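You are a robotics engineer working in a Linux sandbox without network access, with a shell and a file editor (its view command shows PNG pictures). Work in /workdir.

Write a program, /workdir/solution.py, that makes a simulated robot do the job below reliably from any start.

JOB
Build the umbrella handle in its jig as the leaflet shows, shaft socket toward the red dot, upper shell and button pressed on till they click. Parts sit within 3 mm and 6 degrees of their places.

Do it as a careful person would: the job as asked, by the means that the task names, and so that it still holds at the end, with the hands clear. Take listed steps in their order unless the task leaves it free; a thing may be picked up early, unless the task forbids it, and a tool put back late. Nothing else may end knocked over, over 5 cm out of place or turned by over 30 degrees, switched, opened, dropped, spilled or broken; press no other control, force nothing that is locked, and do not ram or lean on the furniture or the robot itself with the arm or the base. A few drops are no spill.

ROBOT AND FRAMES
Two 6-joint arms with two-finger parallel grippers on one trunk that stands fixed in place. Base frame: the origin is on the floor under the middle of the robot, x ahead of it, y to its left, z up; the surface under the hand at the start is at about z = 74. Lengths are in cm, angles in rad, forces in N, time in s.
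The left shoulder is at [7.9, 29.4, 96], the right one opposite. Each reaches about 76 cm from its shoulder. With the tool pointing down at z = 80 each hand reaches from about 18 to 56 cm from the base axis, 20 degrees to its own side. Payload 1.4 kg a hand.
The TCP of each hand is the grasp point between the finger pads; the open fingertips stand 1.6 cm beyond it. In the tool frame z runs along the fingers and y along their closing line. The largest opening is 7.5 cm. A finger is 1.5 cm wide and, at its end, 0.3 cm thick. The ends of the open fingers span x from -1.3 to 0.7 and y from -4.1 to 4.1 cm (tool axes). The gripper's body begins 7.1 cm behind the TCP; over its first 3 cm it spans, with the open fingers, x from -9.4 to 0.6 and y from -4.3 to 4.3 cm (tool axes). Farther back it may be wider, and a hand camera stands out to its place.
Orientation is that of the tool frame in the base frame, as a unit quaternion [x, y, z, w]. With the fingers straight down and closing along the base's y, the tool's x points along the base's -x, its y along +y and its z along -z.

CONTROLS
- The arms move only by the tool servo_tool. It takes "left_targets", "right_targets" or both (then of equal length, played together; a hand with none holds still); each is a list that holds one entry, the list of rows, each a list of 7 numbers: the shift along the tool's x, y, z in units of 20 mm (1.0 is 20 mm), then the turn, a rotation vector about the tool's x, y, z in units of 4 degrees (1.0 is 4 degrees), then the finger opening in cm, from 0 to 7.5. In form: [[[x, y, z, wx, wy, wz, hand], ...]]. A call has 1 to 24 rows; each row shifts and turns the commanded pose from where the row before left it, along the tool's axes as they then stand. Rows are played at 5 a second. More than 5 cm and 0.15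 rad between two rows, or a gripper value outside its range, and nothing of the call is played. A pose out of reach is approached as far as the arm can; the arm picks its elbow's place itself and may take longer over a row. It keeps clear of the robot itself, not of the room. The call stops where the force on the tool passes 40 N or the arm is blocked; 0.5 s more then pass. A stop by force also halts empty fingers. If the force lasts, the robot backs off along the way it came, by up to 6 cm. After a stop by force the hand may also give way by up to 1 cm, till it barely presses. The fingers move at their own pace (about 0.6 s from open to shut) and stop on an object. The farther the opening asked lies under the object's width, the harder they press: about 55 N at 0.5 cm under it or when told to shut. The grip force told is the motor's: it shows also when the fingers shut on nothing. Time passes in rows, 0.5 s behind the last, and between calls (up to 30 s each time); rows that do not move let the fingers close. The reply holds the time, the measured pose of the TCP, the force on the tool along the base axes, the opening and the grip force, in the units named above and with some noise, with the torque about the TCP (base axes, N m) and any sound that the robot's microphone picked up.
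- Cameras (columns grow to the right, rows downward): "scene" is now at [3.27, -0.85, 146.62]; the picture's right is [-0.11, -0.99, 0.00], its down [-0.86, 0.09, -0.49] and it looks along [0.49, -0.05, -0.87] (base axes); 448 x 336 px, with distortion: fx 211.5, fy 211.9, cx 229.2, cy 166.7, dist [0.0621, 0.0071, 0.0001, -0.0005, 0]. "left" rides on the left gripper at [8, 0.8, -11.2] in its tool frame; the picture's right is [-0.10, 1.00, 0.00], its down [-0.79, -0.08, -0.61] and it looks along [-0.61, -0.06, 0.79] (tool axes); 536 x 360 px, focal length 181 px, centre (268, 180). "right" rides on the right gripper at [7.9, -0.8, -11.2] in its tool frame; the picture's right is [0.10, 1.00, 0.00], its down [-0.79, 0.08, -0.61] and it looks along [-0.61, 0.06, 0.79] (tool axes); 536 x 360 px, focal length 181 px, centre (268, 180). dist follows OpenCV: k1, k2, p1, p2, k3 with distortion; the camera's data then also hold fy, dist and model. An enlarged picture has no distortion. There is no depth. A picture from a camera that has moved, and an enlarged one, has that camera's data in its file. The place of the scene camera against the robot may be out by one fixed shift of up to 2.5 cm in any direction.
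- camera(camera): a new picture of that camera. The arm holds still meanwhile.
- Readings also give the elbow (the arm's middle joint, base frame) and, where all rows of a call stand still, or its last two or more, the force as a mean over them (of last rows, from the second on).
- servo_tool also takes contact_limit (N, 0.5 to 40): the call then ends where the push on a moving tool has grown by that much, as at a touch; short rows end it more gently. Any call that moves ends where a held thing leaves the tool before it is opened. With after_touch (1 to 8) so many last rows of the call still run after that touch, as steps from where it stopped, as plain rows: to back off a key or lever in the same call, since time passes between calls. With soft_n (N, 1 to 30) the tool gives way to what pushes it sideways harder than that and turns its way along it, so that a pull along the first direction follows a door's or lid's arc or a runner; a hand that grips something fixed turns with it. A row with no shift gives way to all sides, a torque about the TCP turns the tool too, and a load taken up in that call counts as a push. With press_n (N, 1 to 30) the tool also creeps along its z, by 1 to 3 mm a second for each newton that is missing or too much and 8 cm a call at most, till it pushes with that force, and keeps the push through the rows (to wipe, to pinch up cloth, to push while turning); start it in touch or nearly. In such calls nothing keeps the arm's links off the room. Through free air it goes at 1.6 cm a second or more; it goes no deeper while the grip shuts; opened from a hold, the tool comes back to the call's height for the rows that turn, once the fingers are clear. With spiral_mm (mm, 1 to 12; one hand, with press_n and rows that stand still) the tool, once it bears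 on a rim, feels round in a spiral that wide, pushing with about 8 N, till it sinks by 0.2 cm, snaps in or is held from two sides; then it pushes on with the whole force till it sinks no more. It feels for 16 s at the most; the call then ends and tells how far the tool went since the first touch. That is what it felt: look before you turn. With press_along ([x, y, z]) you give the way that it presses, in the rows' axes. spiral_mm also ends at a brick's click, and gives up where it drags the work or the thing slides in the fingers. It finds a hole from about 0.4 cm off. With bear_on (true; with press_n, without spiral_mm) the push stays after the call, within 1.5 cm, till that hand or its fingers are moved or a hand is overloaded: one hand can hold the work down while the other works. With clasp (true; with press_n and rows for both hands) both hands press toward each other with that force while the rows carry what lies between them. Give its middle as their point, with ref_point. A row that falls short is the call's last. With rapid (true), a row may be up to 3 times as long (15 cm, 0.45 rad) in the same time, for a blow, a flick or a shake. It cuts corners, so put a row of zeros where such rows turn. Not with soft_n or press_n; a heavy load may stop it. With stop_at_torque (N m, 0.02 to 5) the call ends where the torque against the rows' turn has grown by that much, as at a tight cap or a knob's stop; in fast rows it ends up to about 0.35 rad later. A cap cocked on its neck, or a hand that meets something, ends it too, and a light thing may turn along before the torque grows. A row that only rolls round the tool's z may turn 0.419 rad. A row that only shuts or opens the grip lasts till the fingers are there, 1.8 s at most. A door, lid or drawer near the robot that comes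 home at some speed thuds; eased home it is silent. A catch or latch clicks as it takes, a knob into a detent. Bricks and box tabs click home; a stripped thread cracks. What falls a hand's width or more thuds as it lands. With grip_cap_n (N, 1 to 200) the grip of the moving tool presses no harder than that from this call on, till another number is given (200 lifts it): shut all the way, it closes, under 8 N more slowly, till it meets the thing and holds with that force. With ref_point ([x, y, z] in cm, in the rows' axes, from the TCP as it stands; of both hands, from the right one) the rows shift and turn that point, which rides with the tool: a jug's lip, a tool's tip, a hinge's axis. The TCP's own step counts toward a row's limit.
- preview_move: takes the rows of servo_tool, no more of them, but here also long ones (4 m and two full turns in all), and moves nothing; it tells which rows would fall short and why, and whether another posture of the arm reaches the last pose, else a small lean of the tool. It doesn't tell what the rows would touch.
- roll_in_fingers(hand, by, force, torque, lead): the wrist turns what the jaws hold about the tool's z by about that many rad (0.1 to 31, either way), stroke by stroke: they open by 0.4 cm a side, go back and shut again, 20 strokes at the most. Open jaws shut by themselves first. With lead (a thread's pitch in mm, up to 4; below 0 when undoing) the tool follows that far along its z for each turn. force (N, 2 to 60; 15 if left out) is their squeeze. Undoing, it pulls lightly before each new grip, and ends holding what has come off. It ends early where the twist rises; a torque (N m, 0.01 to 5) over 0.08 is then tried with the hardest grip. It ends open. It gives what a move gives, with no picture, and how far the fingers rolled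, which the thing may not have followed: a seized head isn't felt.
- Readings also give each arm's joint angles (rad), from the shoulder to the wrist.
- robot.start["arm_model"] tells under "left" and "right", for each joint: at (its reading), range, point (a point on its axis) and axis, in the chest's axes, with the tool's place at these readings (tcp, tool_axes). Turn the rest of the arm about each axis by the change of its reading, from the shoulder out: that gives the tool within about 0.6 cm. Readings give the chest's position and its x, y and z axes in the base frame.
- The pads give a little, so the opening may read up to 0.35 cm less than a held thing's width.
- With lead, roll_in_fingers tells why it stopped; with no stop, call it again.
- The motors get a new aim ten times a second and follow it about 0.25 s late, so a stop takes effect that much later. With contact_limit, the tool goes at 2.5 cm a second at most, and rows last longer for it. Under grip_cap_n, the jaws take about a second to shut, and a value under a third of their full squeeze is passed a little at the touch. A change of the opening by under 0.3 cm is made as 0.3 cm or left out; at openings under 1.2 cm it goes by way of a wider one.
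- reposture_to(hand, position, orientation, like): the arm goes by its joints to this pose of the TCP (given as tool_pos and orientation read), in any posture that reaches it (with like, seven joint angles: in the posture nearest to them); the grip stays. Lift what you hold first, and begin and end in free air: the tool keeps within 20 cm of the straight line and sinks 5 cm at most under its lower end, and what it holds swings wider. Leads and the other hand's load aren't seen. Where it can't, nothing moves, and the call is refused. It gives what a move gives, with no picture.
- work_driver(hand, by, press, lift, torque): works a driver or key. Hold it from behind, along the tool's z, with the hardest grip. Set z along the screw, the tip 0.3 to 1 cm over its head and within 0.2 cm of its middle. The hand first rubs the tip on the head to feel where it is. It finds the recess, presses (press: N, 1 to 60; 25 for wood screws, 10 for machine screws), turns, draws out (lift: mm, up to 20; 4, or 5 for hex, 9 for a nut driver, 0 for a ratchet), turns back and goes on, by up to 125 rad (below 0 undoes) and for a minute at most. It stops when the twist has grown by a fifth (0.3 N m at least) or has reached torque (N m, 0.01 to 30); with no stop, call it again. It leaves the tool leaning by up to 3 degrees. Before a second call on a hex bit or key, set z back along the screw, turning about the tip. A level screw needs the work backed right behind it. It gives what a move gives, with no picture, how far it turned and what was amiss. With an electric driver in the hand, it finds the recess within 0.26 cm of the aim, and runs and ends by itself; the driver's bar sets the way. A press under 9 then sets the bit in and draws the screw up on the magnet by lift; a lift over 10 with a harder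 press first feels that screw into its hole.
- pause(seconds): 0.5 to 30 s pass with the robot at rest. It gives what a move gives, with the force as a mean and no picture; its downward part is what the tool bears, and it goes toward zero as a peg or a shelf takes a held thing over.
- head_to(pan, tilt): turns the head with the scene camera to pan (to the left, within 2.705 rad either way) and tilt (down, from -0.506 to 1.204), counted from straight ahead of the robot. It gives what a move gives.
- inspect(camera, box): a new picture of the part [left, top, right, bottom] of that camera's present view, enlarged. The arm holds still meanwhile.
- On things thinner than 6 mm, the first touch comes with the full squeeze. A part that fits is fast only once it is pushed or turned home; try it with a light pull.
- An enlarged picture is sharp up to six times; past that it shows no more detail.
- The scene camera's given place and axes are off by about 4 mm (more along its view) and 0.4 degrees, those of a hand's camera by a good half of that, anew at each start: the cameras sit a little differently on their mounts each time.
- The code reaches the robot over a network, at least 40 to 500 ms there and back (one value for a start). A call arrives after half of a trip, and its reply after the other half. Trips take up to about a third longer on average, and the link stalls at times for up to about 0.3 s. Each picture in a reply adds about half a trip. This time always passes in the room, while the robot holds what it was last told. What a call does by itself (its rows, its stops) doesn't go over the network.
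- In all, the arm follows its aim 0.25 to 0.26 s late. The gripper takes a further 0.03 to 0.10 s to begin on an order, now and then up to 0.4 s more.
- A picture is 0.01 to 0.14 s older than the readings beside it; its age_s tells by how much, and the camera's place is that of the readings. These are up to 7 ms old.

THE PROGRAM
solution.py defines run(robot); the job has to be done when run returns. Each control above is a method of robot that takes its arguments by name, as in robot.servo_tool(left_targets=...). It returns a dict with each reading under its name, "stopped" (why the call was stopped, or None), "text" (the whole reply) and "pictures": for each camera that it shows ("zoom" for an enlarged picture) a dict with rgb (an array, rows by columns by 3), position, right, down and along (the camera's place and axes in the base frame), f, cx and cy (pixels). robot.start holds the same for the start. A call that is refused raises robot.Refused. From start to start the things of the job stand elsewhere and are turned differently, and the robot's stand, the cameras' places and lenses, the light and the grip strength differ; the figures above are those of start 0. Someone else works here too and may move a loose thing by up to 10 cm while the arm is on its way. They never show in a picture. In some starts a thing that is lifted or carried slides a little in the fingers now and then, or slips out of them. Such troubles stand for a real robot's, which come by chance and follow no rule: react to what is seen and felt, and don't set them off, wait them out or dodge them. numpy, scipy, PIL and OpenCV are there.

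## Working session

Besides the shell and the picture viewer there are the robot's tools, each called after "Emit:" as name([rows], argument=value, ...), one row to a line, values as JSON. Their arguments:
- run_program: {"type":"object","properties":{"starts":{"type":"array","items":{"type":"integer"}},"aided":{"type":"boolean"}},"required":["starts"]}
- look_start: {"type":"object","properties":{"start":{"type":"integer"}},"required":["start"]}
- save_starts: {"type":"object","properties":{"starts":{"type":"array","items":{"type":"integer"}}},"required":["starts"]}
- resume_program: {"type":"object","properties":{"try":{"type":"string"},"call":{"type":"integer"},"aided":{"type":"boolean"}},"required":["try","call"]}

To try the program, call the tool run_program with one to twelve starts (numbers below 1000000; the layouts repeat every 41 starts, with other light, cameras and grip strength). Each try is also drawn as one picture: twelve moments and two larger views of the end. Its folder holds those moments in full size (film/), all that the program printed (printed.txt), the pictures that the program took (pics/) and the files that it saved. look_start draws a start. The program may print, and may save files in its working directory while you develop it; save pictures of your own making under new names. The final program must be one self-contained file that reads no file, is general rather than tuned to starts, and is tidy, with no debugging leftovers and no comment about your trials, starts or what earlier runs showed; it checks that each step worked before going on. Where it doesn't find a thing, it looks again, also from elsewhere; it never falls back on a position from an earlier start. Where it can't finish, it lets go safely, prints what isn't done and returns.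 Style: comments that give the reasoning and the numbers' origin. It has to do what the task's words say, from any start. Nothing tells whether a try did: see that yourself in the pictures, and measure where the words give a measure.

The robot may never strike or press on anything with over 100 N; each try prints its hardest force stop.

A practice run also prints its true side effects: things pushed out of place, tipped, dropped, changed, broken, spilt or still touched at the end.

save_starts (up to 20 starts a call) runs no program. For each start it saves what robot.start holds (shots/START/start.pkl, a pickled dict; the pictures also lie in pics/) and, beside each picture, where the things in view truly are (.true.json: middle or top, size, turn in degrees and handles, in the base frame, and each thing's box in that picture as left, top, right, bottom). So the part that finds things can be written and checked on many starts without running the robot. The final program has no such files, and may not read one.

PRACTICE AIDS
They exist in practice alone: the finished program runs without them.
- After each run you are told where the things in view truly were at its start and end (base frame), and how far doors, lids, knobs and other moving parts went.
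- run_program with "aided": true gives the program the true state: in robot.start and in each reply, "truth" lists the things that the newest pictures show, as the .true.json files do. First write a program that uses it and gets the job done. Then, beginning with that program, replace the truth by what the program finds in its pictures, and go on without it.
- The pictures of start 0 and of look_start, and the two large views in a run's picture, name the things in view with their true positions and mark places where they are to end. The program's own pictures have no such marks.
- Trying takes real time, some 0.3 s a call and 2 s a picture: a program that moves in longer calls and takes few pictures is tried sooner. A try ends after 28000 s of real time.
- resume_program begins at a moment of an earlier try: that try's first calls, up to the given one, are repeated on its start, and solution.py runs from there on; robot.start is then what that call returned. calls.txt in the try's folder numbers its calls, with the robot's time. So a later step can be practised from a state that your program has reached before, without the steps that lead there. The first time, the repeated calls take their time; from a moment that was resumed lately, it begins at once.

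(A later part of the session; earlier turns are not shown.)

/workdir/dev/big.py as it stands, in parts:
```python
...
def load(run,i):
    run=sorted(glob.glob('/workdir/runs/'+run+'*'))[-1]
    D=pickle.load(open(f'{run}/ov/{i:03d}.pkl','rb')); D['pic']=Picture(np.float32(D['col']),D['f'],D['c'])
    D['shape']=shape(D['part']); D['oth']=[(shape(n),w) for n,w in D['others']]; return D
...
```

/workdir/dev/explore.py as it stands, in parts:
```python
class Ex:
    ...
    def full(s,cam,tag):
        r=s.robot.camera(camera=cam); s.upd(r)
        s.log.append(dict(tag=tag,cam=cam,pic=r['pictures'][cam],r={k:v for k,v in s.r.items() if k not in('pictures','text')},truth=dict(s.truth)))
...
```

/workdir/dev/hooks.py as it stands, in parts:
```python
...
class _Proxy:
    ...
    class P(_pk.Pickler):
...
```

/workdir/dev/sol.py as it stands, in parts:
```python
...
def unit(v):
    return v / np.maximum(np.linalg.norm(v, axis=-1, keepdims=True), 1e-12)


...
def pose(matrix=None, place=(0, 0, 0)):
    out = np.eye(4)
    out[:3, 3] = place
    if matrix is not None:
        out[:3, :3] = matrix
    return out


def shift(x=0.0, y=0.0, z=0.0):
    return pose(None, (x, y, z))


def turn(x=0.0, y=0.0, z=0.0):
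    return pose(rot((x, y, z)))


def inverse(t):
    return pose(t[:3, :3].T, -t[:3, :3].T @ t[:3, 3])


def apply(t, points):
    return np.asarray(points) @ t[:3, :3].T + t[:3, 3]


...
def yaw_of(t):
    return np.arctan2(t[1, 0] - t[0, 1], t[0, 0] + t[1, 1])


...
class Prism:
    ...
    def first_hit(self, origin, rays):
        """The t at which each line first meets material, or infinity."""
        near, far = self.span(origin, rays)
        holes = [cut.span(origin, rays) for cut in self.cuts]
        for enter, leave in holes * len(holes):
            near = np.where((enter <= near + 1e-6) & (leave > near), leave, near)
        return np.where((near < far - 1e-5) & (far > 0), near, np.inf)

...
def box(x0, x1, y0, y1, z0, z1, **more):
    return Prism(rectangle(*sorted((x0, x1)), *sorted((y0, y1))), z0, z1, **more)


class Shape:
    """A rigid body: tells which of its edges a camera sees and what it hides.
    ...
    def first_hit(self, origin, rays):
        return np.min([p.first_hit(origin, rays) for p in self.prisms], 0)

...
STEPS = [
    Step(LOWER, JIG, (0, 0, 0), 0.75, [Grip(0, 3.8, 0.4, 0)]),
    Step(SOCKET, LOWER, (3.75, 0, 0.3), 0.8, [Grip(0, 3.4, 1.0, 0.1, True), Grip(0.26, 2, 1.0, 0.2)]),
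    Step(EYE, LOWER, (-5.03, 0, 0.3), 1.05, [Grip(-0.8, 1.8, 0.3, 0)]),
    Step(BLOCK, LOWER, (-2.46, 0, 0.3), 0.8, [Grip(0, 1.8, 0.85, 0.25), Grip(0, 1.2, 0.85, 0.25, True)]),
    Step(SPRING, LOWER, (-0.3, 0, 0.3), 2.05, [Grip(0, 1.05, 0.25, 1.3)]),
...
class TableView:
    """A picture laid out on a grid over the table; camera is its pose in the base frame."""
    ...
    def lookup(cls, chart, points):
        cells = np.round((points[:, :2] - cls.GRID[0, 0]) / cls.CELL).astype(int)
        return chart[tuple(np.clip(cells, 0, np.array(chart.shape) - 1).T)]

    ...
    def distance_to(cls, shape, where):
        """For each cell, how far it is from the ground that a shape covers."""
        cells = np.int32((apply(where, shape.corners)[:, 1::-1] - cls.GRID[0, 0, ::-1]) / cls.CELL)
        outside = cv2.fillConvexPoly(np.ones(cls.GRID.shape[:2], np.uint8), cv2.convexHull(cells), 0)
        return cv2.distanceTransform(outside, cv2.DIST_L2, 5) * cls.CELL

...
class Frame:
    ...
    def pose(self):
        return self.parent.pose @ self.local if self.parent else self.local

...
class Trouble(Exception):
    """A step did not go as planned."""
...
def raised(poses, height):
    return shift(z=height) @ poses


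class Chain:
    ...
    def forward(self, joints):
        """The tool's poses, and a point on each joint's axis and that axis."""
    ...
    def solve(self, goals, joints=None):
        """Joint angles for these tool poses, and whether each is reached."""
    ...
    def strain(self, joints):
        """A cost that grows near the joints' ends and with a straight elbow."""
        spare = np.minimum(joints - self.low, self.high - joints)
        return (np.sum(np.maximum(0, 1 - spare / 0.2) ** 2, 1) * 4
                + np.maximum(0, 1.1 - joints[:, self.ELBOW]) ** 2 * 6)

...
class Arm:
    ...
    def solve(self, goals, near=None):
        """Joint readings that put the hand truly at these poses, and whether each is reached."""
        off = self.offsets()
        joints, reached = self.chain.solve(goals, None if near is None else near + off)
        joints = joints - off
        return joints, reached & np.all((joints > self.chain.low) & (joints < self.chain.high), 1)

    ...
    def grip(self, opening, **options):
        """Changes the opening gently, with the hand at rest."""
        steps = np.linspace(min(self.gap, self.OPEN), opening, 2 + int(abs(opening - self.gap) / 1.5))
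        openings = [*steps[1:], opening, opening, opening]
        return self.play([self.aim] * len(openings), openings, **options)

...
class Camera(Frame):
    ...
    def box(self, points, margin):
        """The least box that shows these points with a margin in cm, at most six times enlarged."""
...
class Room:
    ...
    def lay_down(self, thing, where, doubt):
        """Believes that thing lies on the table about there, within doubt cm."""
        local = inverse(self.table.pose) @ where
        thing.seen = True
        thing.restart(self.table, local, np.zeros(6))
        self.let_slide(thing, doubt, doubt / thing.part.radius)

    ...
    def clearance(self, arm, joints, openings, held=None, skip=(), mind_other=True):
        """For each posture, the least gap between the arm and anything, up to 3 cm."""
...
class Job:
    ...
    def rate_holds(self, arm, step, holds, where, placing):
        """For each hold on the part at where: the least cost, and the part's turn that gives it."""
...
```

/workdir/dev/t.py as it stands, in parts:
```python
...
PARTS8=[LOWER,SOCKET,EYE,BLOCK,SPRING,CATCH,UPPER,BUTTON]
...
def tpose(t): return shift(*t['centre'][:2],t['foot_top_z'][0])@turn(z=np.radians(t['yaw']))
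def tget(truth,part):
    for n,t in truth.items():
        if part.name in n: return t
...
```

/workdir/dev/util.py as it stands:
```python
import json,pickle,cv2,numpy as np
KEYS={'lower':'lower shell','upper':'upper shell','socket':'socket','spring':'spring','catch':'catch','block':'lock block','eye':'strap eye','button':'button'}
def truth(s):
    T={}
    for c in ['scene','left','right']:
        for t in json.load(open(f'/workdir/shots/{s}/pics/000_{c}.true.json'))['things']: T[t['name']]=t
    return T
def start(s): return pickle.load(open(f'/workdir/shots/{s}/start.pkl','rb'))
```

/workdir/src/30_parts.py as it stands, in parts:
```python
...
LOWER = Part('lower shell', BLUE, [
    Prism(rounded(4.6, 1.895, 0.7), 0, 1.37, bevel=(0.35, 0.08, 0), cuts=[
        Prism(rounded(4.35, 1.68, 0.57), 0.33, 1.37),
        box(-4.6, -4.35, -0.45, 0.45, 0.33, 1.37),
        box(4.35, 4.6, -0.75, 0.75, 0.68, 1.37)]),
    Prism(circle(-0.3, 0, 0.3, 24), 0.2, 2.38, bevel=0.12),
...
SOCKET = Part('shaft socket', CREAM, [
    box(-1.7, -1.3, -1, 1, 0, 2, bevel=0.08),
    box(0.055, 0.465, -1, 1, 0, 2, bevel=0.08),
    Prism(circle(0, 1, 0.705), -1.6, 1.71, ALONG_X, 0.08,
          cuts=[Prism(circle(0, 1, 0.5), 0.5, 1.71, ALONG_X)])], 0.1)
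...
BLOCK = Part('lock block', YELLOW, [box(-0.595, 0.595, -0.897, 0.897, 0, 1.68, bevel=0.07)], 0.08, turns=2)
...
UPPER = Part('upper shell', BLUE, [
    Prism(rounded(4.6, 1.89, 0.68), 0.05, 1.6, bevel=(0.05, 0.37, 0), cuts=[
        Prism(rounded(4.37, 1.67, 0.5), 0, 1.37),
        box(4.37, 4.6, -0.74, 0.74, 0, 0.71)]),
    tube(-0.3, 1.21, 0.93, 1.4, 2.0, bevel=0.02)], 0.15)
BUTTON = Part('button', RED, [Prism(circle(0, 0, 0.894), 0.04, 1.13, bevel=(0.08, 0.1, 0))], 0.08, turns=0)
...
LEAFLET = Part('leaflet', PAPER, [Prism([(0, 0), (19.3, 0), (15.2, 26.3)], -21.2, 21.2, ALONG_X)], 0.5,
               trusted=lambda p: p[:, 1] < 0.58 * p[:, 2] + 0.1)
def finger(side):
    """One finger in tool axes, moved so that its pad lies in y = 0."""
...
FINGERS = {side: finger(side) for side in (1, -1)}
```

```bash
cd /workdir; cp -r src bak/src_2; python - <<'P'
import pickle
d=pickle.load(open('dev/jig.pkl','rb')); print(type(d), str(d)[:300])
P
cat > src/75_holds.py <<'P'
# ----------------------------------------------------------------------------
# Planning: which arm takes a part, how, and whether by way of a stop between
# ----------------------------------------------------------------------------

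# How much wider than a part the fingers open to take it, and at least to let it go.
PICK_SPARE, RELEASE_SPARE = 1.4, 0.5
# The gripper's body meets the table when it leans beyond -25 degrees, its camera beyond 48.
PITCHES = np.radians(np.arange(-20, 46, 5))


class Hold:
    """A grip with its hand pose in the part's frame; bank leans the hand over one finger."""

    def __init__(self, part, grip, yaw, pitch, bank=0.0):
        self.part, self.grip, self.hand = part, grip, grip.hand(yaw, pitch, bank)
        # Leaning by 15 degrees sets the pads squarest on a part.
        self.cost = ((pitch - 0.26) / 0.5) ** 2 + 25 * abs(bank)


def holds_of(step, banks=(0,)):
    flips = (0, np.pi) if step.part.turns == 1 else (0,)
    return [Hold(step.part, *each) for each in itertools.product(step.grips, flips, PITCHES, banks)]


def repeats_of(part):
    """The turns about z that leave a part looking the same."""
    count = part.turns or 24
    return np.array([turn(z=2 * np.pi * i / count) for i in range(count)])


def sight_cost(step, hold, camera):
    """How badly the hand's camera would see the part go in: hidden shell, or a flat view."""
    hand = step.seat @ hold.hand
    points = apply(inverse(hand), LOWER.point[::20])
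    hits = [shape.first_hit(camera - (0, side * hold.grip.width / 2, 0), points - camera)
            for side, shape in FINGERS.items()]
    # Distance is what a camera tells worst; from above, that error does no harm.
    flat = np.linalg.norm(unit(hand[:3, :3] @ camera)[:2])
    return 4 * np.mean(np.min(hits, 0) < 1) + 3 * flat ** 2


class Way:
    """One arm and hold for a part, with the hand's pose in the part's frame as it lies."""

    def __init__(self, cost, arm, hold, repeat):
        self.cost, self.arm, self.hold, self.hand = cost, arm, hold, repeat @ hold.hand


class Planner:
    def __init__(self, room):
        self.room = room

    def rate(self, arm, hands, openings, thing):
        """The cost of each hand pose round thing; infinite if it cannot be had."""
        joints, reached = arm.solve(hands)
        costs = np.full(len(hands), np.inf)
        if reached.any():
            reached[reached] = arm.solve(raised(hands[reached], 4.0), joints[reached])[1]
        if reached.any():
            openings = np.broadcast_to(openings, len(hands))[reached]
            gaps = self.room.clearance(arm, joints[reached], openings, skip=[thing], mind_other=False)
            costs[reached] = np.where(gaps > 0.03, arm.chain.strain(joints[reached])
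                                      + 8 * np.maximum(0, 0.6 - gaps), np.inf)
        return costs

    def ways(self, holds, where, placing=False):
        """For each arm and hold, the best way to have the hand on the part at where."""
        part = holds[0].part
        repeats = repeats_of(part)
        hands = np.vstack([raised(where @ repeats @ hold.hand, hold.grip.lift * placing) for hold in holds])
        widths = np.repeat([hold.grip.width for hold in holds], len(repeats))
        found = []
        for arm in self.room.arms:
            costs = self.rate(arm, hands, widths + (RELEASE_SPARE if placing else PICK_SPARE),
                              self.room.things[part]).reshape(len(holds), -1)
            found += [Way(row.min() + hold.cost / 2, arm, hold, repeats[row.argmin()])
                      for hold, row in zip(holds, costs)]
        return found

    def spots(self, thing):
        """Upright poses of thing on bare table, well away from all else, 3 cm and 20 degrees apart."""
        places = TableView.GRID[::15, ::15].reshape(-1, 2)
        places = places[TableView.lookup(self.room.free, places) > thing.part.radius + 1.5]
        for other in self.room.things.values():
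            if other.seen and other is not thing:
                apart = TableView.lookup(TableView.distance_to(other.part, other.pose), places)
                places = places[apart > thing.part.radius + 1.5]
        level = self.room.table.pose[2, 3]
        return np.array([shift(*place, level) @ turn(z=yaw)
                         for place in places for yaw in np.radians(np.arange(0, 360, 20))])

    def stop_costs(self, way, spots):
        """What it costs to have the hand on the part at each spot, held this way."""
        thing = self.room.things[way.hold.part]
        return self.rate(way.arm, spots @ way.hand, way.hold.grip.width + PICK_SPARE, thing)

    def plan(self, step, seat):
        """The way to take the part, and where to set it down first if it cannot go straight in."""
        thing, holds = self.room.things[step.part], holds_of(step)
        picks, places = self.ways(holds, thing.pose), self.ways(holds, seat, True)
        for way in places:
            way.cost += sight_cost(step, way.hold, way.arm.camera.local[:3, 3])
        direct, place = min(zip(picks, places), key=lambda pair: pair[0].cost + pair[1].cost)
        best = direct.cost + place.cost, direct, None
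        if min(way.cost for way in picks) > 6:
            picks += self.ways(holds_of(step, BANKS), thing.pose)
        picks, places = (self.best_few(ways) for ways in (picks, places))
        if picks and places and best[0] > picks[0].cost + places[0].cost + STOP_COST:
            spots = self.spots(thing)
            detour = (np.linalg.norm(spots[:, :2, 3] - thing.pose[:2, 3], axis=1)
                      + np.linalg.norm(spots[:, :2, 3] - seat[:2, 3], axis=1))
            repeats = repeats_of(step.part)
            # From the stop on, any of the good ways to the seat will do.
            onward = np.min([way.cost + self.stop_costs(way, spots) for way in places], 0)
            for way in picks:
                costs = way.cost + self.stop_costs(way, spots) + onward + STOP_COST + 0.01 * detour
                if costs.min() < best[0]:
                    best = costs.min(), way, spots[costs.argmin()]
        if np.isinf(best[0]):
            raise Trouble(f'no way to take the {step.part.name} to its place')
        return best[1:]

    @staticmethod
    def best_few(ways):
        """The cheapest way for each arm and side of the part, four at the most."""
        kinds = {}
        for way in sorted(ways, key=lambda way: way.cost):
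            if np.isfinite(way.cost):
                kinds.setdefault((way.arm, round(np.cos(yaw_of(way.hand @ turn(y=np.pi)))), way.hold.grip), way)
        return list(kinds.values())[:4]


BANKS = np.radians([-20, -10, 10, 20])
STOP_COST = 4
P
```

```text
<class 'tuple'> ({'hx': 8.5, 'hx2': 8.5, 'hy': np.float64(3.5815491513689164), 'b2': np.float64(-0.0642255079121722), 'e0': np.float64(4.6978670426593165), 'e1': np.float64(5.38979816823258), 'ey': np.float64(1.1682955156103811), 'ez': np.float64(0.6058449016202527), 'p0': np.float64(-6.8029952804559555), 'p1': np.
```

```bash
cd /workdir; mv src/75_holds.py tmp/75_holds.py; cd dev; cat > p1.py <<'P'
from t import *
from util import truth,start
import types
def world(s):
    job=Job(types.SimpleNamespace(start=start(s))); room=job.room; T=truth(s)
    for p in PARTS8:
        t=tget(T,p)
        if t: room.lay_down(room.things[p],tpose(t)@shift(*-p.middle[:2]),0.1)
    t=tget(T,LEAFLET)
    if t: room.lay_down(room.things[LEAFLET],shift(*t['centre'][:2],74)@turn(z=np.radians(t['yaw']))@shift(y=-9.65),0.1)
    d=np.full(TableView.GRID.shape[:2],99.)
    for n,t in T.items():
        if 'parts box' in n: d=np.minimum(d,TableView.distance_to(Shape([box(-5.5,5.5,-2.6,2.6,0,4)],2),tpose(t)))
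    room.clutter=d
    return job
if __name__=='__main__':
  for s in range(40):
    job=world(s); out=[]
    for st in STEPS:
        th=job.things[st.part]
        if not th.seen: continue
        best=[]
        for dy in (0,15,30):
            H=[Hold(g,f+np.radians(y),p) for g in st.grips for f in ((0,np.pi) if st.part.turns==1 else (0,)) for y in {dy,-dy} for p in np.radians(np.arange(-20,46,5))]
            best.append(min((job.rate_holds(a,st,H,th.pose,False)[0]+[h.cost/2 for h in H]).min() for a in job.arms))
            if best[0]<2.5: break
        if best[0]>=2.5: out.append(f"{st.part.name} {th.pose[:2,3].round()} d{min(np.linalg.norm(th.pose[:2,3]-a.chain.foot) for a in job.arms):.0f} {np.round(best,1)}")
    if out: print(s,'; '.join(out))
P
time python p1.py
```

```text
5 lock block [64.  1.] d65 [inf 1.1 0.8]
9 upper shell [ 63. -12.] d60 [inf inf 4.2]
17 lock block [70.  5.] d69 [inf inf inf]; catch [55.  0.] d57 [inf 0.2 0.2]
22 upper shell [61. -6.] d60 [inf 0.6 0.4]
25 button [68.  2.] d68 [inf inf inf]
28 strap eye [ 62. -17.] d57 [inf inf 0.6]; catch [ 56. -12.] d53 [3.7 0.1 0. ]
32 upper shell [68. -8.] d66 [inf inf inf]
34 strap eye [65. -2.] d65 [inf 1.6 0.8]
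37 shaft socket [75. -8.] d72 [inf inf inf]
39 upper shell [70.  2.] d70 [inf inf inf]
real	0m43.043s
user	0m46.107s
sys	0m0.174s
```

```bash
cd /workdir/dev; cat > p2.py <<'P'
from p1 import *
job=world(37); room=job.room; a=job.arms[1]; c=a.chain
print(c.low,c.high); T,P,A=c.forward(np.array([[0,1.2,0.24,0.5,np.pi/2,0]])); print(np.linalg.norm(np.diff(np.vstack([P[0],T[0,:3,3]]),axis=0),axis=1),P[0,1],c.foot)
for th in room.things.values(): th.seen=False
room.clutter=None
for low in (0.45,0.3):
  c.low[2]=low
  for lean in (40,45,48,52,56,60,64,68):
    row=[]
    for roll in (0,15,30,45,60,75,90,105):
        R=turn(y=-np.radians(lean))@np.diag([-1,1,-1,1.])@turn(z=np.radians(roll))
        tips=apply(R,[(0.1,y,1.6) for y in (-1.3,1.3)]); 
        rs=np.arange(55,80,0.25); H=np.array([shift(c.foot[0]+r,c.foot[1],74.2-tips[:,2].min())@shift(-tips[:,0].mean())@R for r in rs])
        J,ok=a.solve(H); i=np.flatnonzero(ok)
        row.append(f'{rs[i[-1]]:.1f}({room.clearance(a,J[i[-1:]],2.6,mind_other=False)[0]:+.1f})' if len(i) else '   -   ')
    print(low,lean,*row)
for s,p in ((17,BLOCK),(25,BUTTON),(32,UPPER),(37,SOCKET),(39,UPPER)):
    job=world(s); th=job.things[p]; print(s,[ (np.linalg.norm(th.pose[:2,3]-a.chain.foot).round(1), np.degrees(yaw_of(th.pose)-np.arctan2(*(th.pose[:2,3]-a.chain.foot)[::-1])).round()) for a in job.arms], job.things[LEAFLET].seen and job.things[LEAFLET].pose[:2,3])
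P
python p2.py; python - <<'P'
import pickle
s=pickle.load(open('/workdir/shots/37/start.pkl','rb')); print(s['arm_model']['right']['range'], s['chest position'])
P
```

```text
[-2.583 -1.536  0.45  -1.536  0.035 -2.059] [3.019 2.059 3.054 1.536 3.107 2.059]
[ 4.553 26.396 25.232  8.388  5.301 13.811] [  8.001 -29.999  96.   ] [  6. -30.]
0.45 40 66.2(+0.3) 66.2(+0.2) 66.8(+0.2) 67.2(+0.2) 67.8(+0.3) 68.5(+0.3)    -       -   
0.45 45 68.2(+0.2) 68.2(+0.2) 68.5(+0.2) 69.0(+0.2) 69.5(+0.2) 70.2(+0.3)    -       -   
0.45 48 69.2(+0.2) 69.2(+0.2) 69.5(+0.2) 70.0(+0.2) 70.5(+0.2) 71.2(+0.3)    -       -   
0.45 52 70.5(-0.7) 70.8(-0.2) 71.0(+0.1) 71.2(+0.2) 71.8(+0.2) 72.2(+0.3)    -       -   
0.45 56 71.8(-1.9) 72.0(-1.3) 72.0(-0.4) 72.5(+0.1) 72.8(+0.2) 73.2(+0.3)    -       -   
0.45 60 73.0(-3.0) 73.0(-2.5) 73.2(-1.4) 73.5(-0.0) 73.8(+0.2) 74.2(+0.2)    -       -   
0.45 64 73.8(-4.1) 74.0(-3.6) 74.0(-2.5) 74.2(-1.0) 74.5(+0.1) 75.0(+0.2)    -       -   
0.45 68 74.8(-5.2) 74.8(-4.7) 74.8(-3.6) 75.0(-2.1) 75.2(-0.2) 75.5(+0.2)    -       -   
0.3 40 66.5(+0.3) 66.5(+0.2) 67.0(+0.2) 67.5(+0.2) 68.0(+0.3) 69.0(+0.3)    -       -   
0.3 45 68.5(+0.2) 68.5(+0.2) 68.8(+0.2) 69.2(+0.2) 69.8(+0.2) 70.5(+0.3)    -       -   
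0.3 48 69.5(+0.2) 69.5(+0.2) 69.8(+0.2) 70.2(+0.2) 70.8(+0.2) 71.5(+0.3)    -       -   
0.3 52 70.8(-0.7) 71.0(-0.2) 71.2(+0.1) 71.5(+0.2) 72.0(+0.2) 72.8(+0.3)    -       -   
0.3 56 72.0(-1.9) 72.2(-1.3) 72.2(-0.4) 72.8(+0.1) 73.0(+0.2) 73.5(+0.3)    -       -   
0.3 60 73.2(-3.0) 73.2(-2.5) 73.5(-1.4) 73.8(-0.0) 74.0(+0.2) 74.5(+0.2)    -       -   
0.3 64 74.0(-4.1) 74.2(-3.6) 74.2(-2.5) 74.5(-1.0) 74.8(+0.1) 75.2(+0.2)    -       -   
0.3 68 75.0(-5.2) 75.0(-4.7) 75.0(-3.6) 75.2(-2.1) 75.5(-0.2) 75.8(+0.2)    -       -   
17 [(np.float64(68.9), np.float64(-132.0)), (np.float64(72.9), np.float64(-182.0))] [55.819 27.142]
25 [(np.float64(68.5), np.float64(186.0)), (np.float64(70.0), np.float64(135.0))] [51.197 25.158]
32 [(np.float64(72.7), np.float64(-32.0)), (np.float64(66.2), np.float64(-83.0))] [62.058 18.197]
37 [(np.float64(78.8), np.float64(-1.0)), (np.float64(72.1), np.float64(-47.0))] [68.142 17.319]
39 [(np.float64(69.7), np.float64(123.0)), (np.float64(71.6), np.float64(73.0))] [61.576 20.476]
[[-2.58309, 3.01942], [-1.53589, 2.05949], [0.0, 0.0], [0.03491, 3.05433], [-1.53589, 1.53589], [0.03491, 3.10669], [-2.05949, 2.05949]] [-0.0, -0.0, 96.0]
```

```bash
cd /workdir; grep -B4 -A1 'left the tool' runs/018_start38/log.txt | cut -c1-330 | head -12; tail -3 runs/018_start38/calls.txt | cut -c1-300; grep -E 'GRIP|Grip' -n src/*.py | head
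```

```text
[  65   159.4]  gl r [ 50.64 -14.36  77.34] r-a [-0.28 -0.19 -0.56] dq [-2  5 12 -8 -1  0] F [-0.03, 0.02, -1.16] gap 3.74 
[  66   159.4] #012 right lower shell  ok  sup 0.85 col 0.63 share 0.94 chi   1.2 d 15 off [-0.042 -0.006  0.045] [-0.   0.1 -0.1] 
[  66   159.4] >> place lower shell right
[  66   159.4] >> travel right [ 48.9 -29.6  79.5]
[  67   165.7]     servo_tool right {} STOP stopped in row 24 (right hand): the held thing left the tool; the commanded pose is now the measured one ['stopped in row 24 (right hand): the held thing left the tool; the commanded pose is now the measured one'] pos [47.48, -21.31, 80.84] F [-2.6, -0.5, -0.8] gap 2.75 0.1
[  67   165.7] << TROUBLE in travel the right arm was stopped: stopped in row 24 (right hand): the held thing left the tool; the commanded pose is now the measured one
[  67   165.7] << TROUBLE in place the right arm was stopped: stopped in row 24 (right hand): the held thing left the tool; the commanded pose is now the measured one
[  67   165.7] << TROUBLE in install the right arm was stopped: stopped in row 24 (right hand): the held thing left the tool; the commanded pose is now the measured one
[  67   165.7] Traceback (most recent call last):
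--
    arm.play([*tools[1:-1], last, last, last, last])
    ~~~~~~~~^^^^^^^^^^^^^^^^^^^^^^^^^^^^^^^^^^^^^^^^
65 159.4 s servo_tool
66 159.5 s inspect
67 165.7 s servo_tool
src/35_steps.py:1:class Grip:
src/35_steps.py:37:    Step(LOWER, JIG, (0, 0, 0), 0.75, [Grip(0, 3.8, 0.4, 0)]),
src/35_steps.py:38:    Step(SOCKET, LOWER, (3.75, 0, 0.3), 0.8, [Grip(0, 3.4, 1.0, 0.1, True), Grip(0.26, 2, 1.0, 0.2)]),
src/35_steps.py:39:    Step(EYE, LOWER, (-5.03, 0, 0.3), 1.05, [Grip(-0.8, 1.8, 0.3, 0)]),
src/35_steps.py:40:    Step(BLOCK, LOWER, (-2.46, 0, 0.3), 0.8, [Grip(0, 1.8, 0.85, 0.25), Grip(0, 1.2, 0.85, 0.25, True)]),
src/35_steps.py:41:    Step(SPRING, LOWER, (-0.3, 0, 0.3), 2.05, [Grip(0, 1.05, 0.25, 1.3)]),
src/35_steps.py:42:    Step(CATCH, LOWER, (0.2, 0, 1.2), 1.15, [Grip(-0.5, 1.4, 0.35, 0.3)]),
src/35_steps.py:43:    Step(UPPER, LOWER, (0, 0, 1.26), 1.1, [Grip(0, 3.8, 0.4, 0)], clicks=True),
src/35_steps.py:44:    Step(BUTTON, UPPER, (-0.3, 0, 0.95), 1.05, [Grip(0, 1.8, 0.6, 0.55)], clicks=True)]
src/80_job.py:141:        arm.grip(max(grip.width - 1.0, 0), grip_cap_n=GRIP_FORCE)
```

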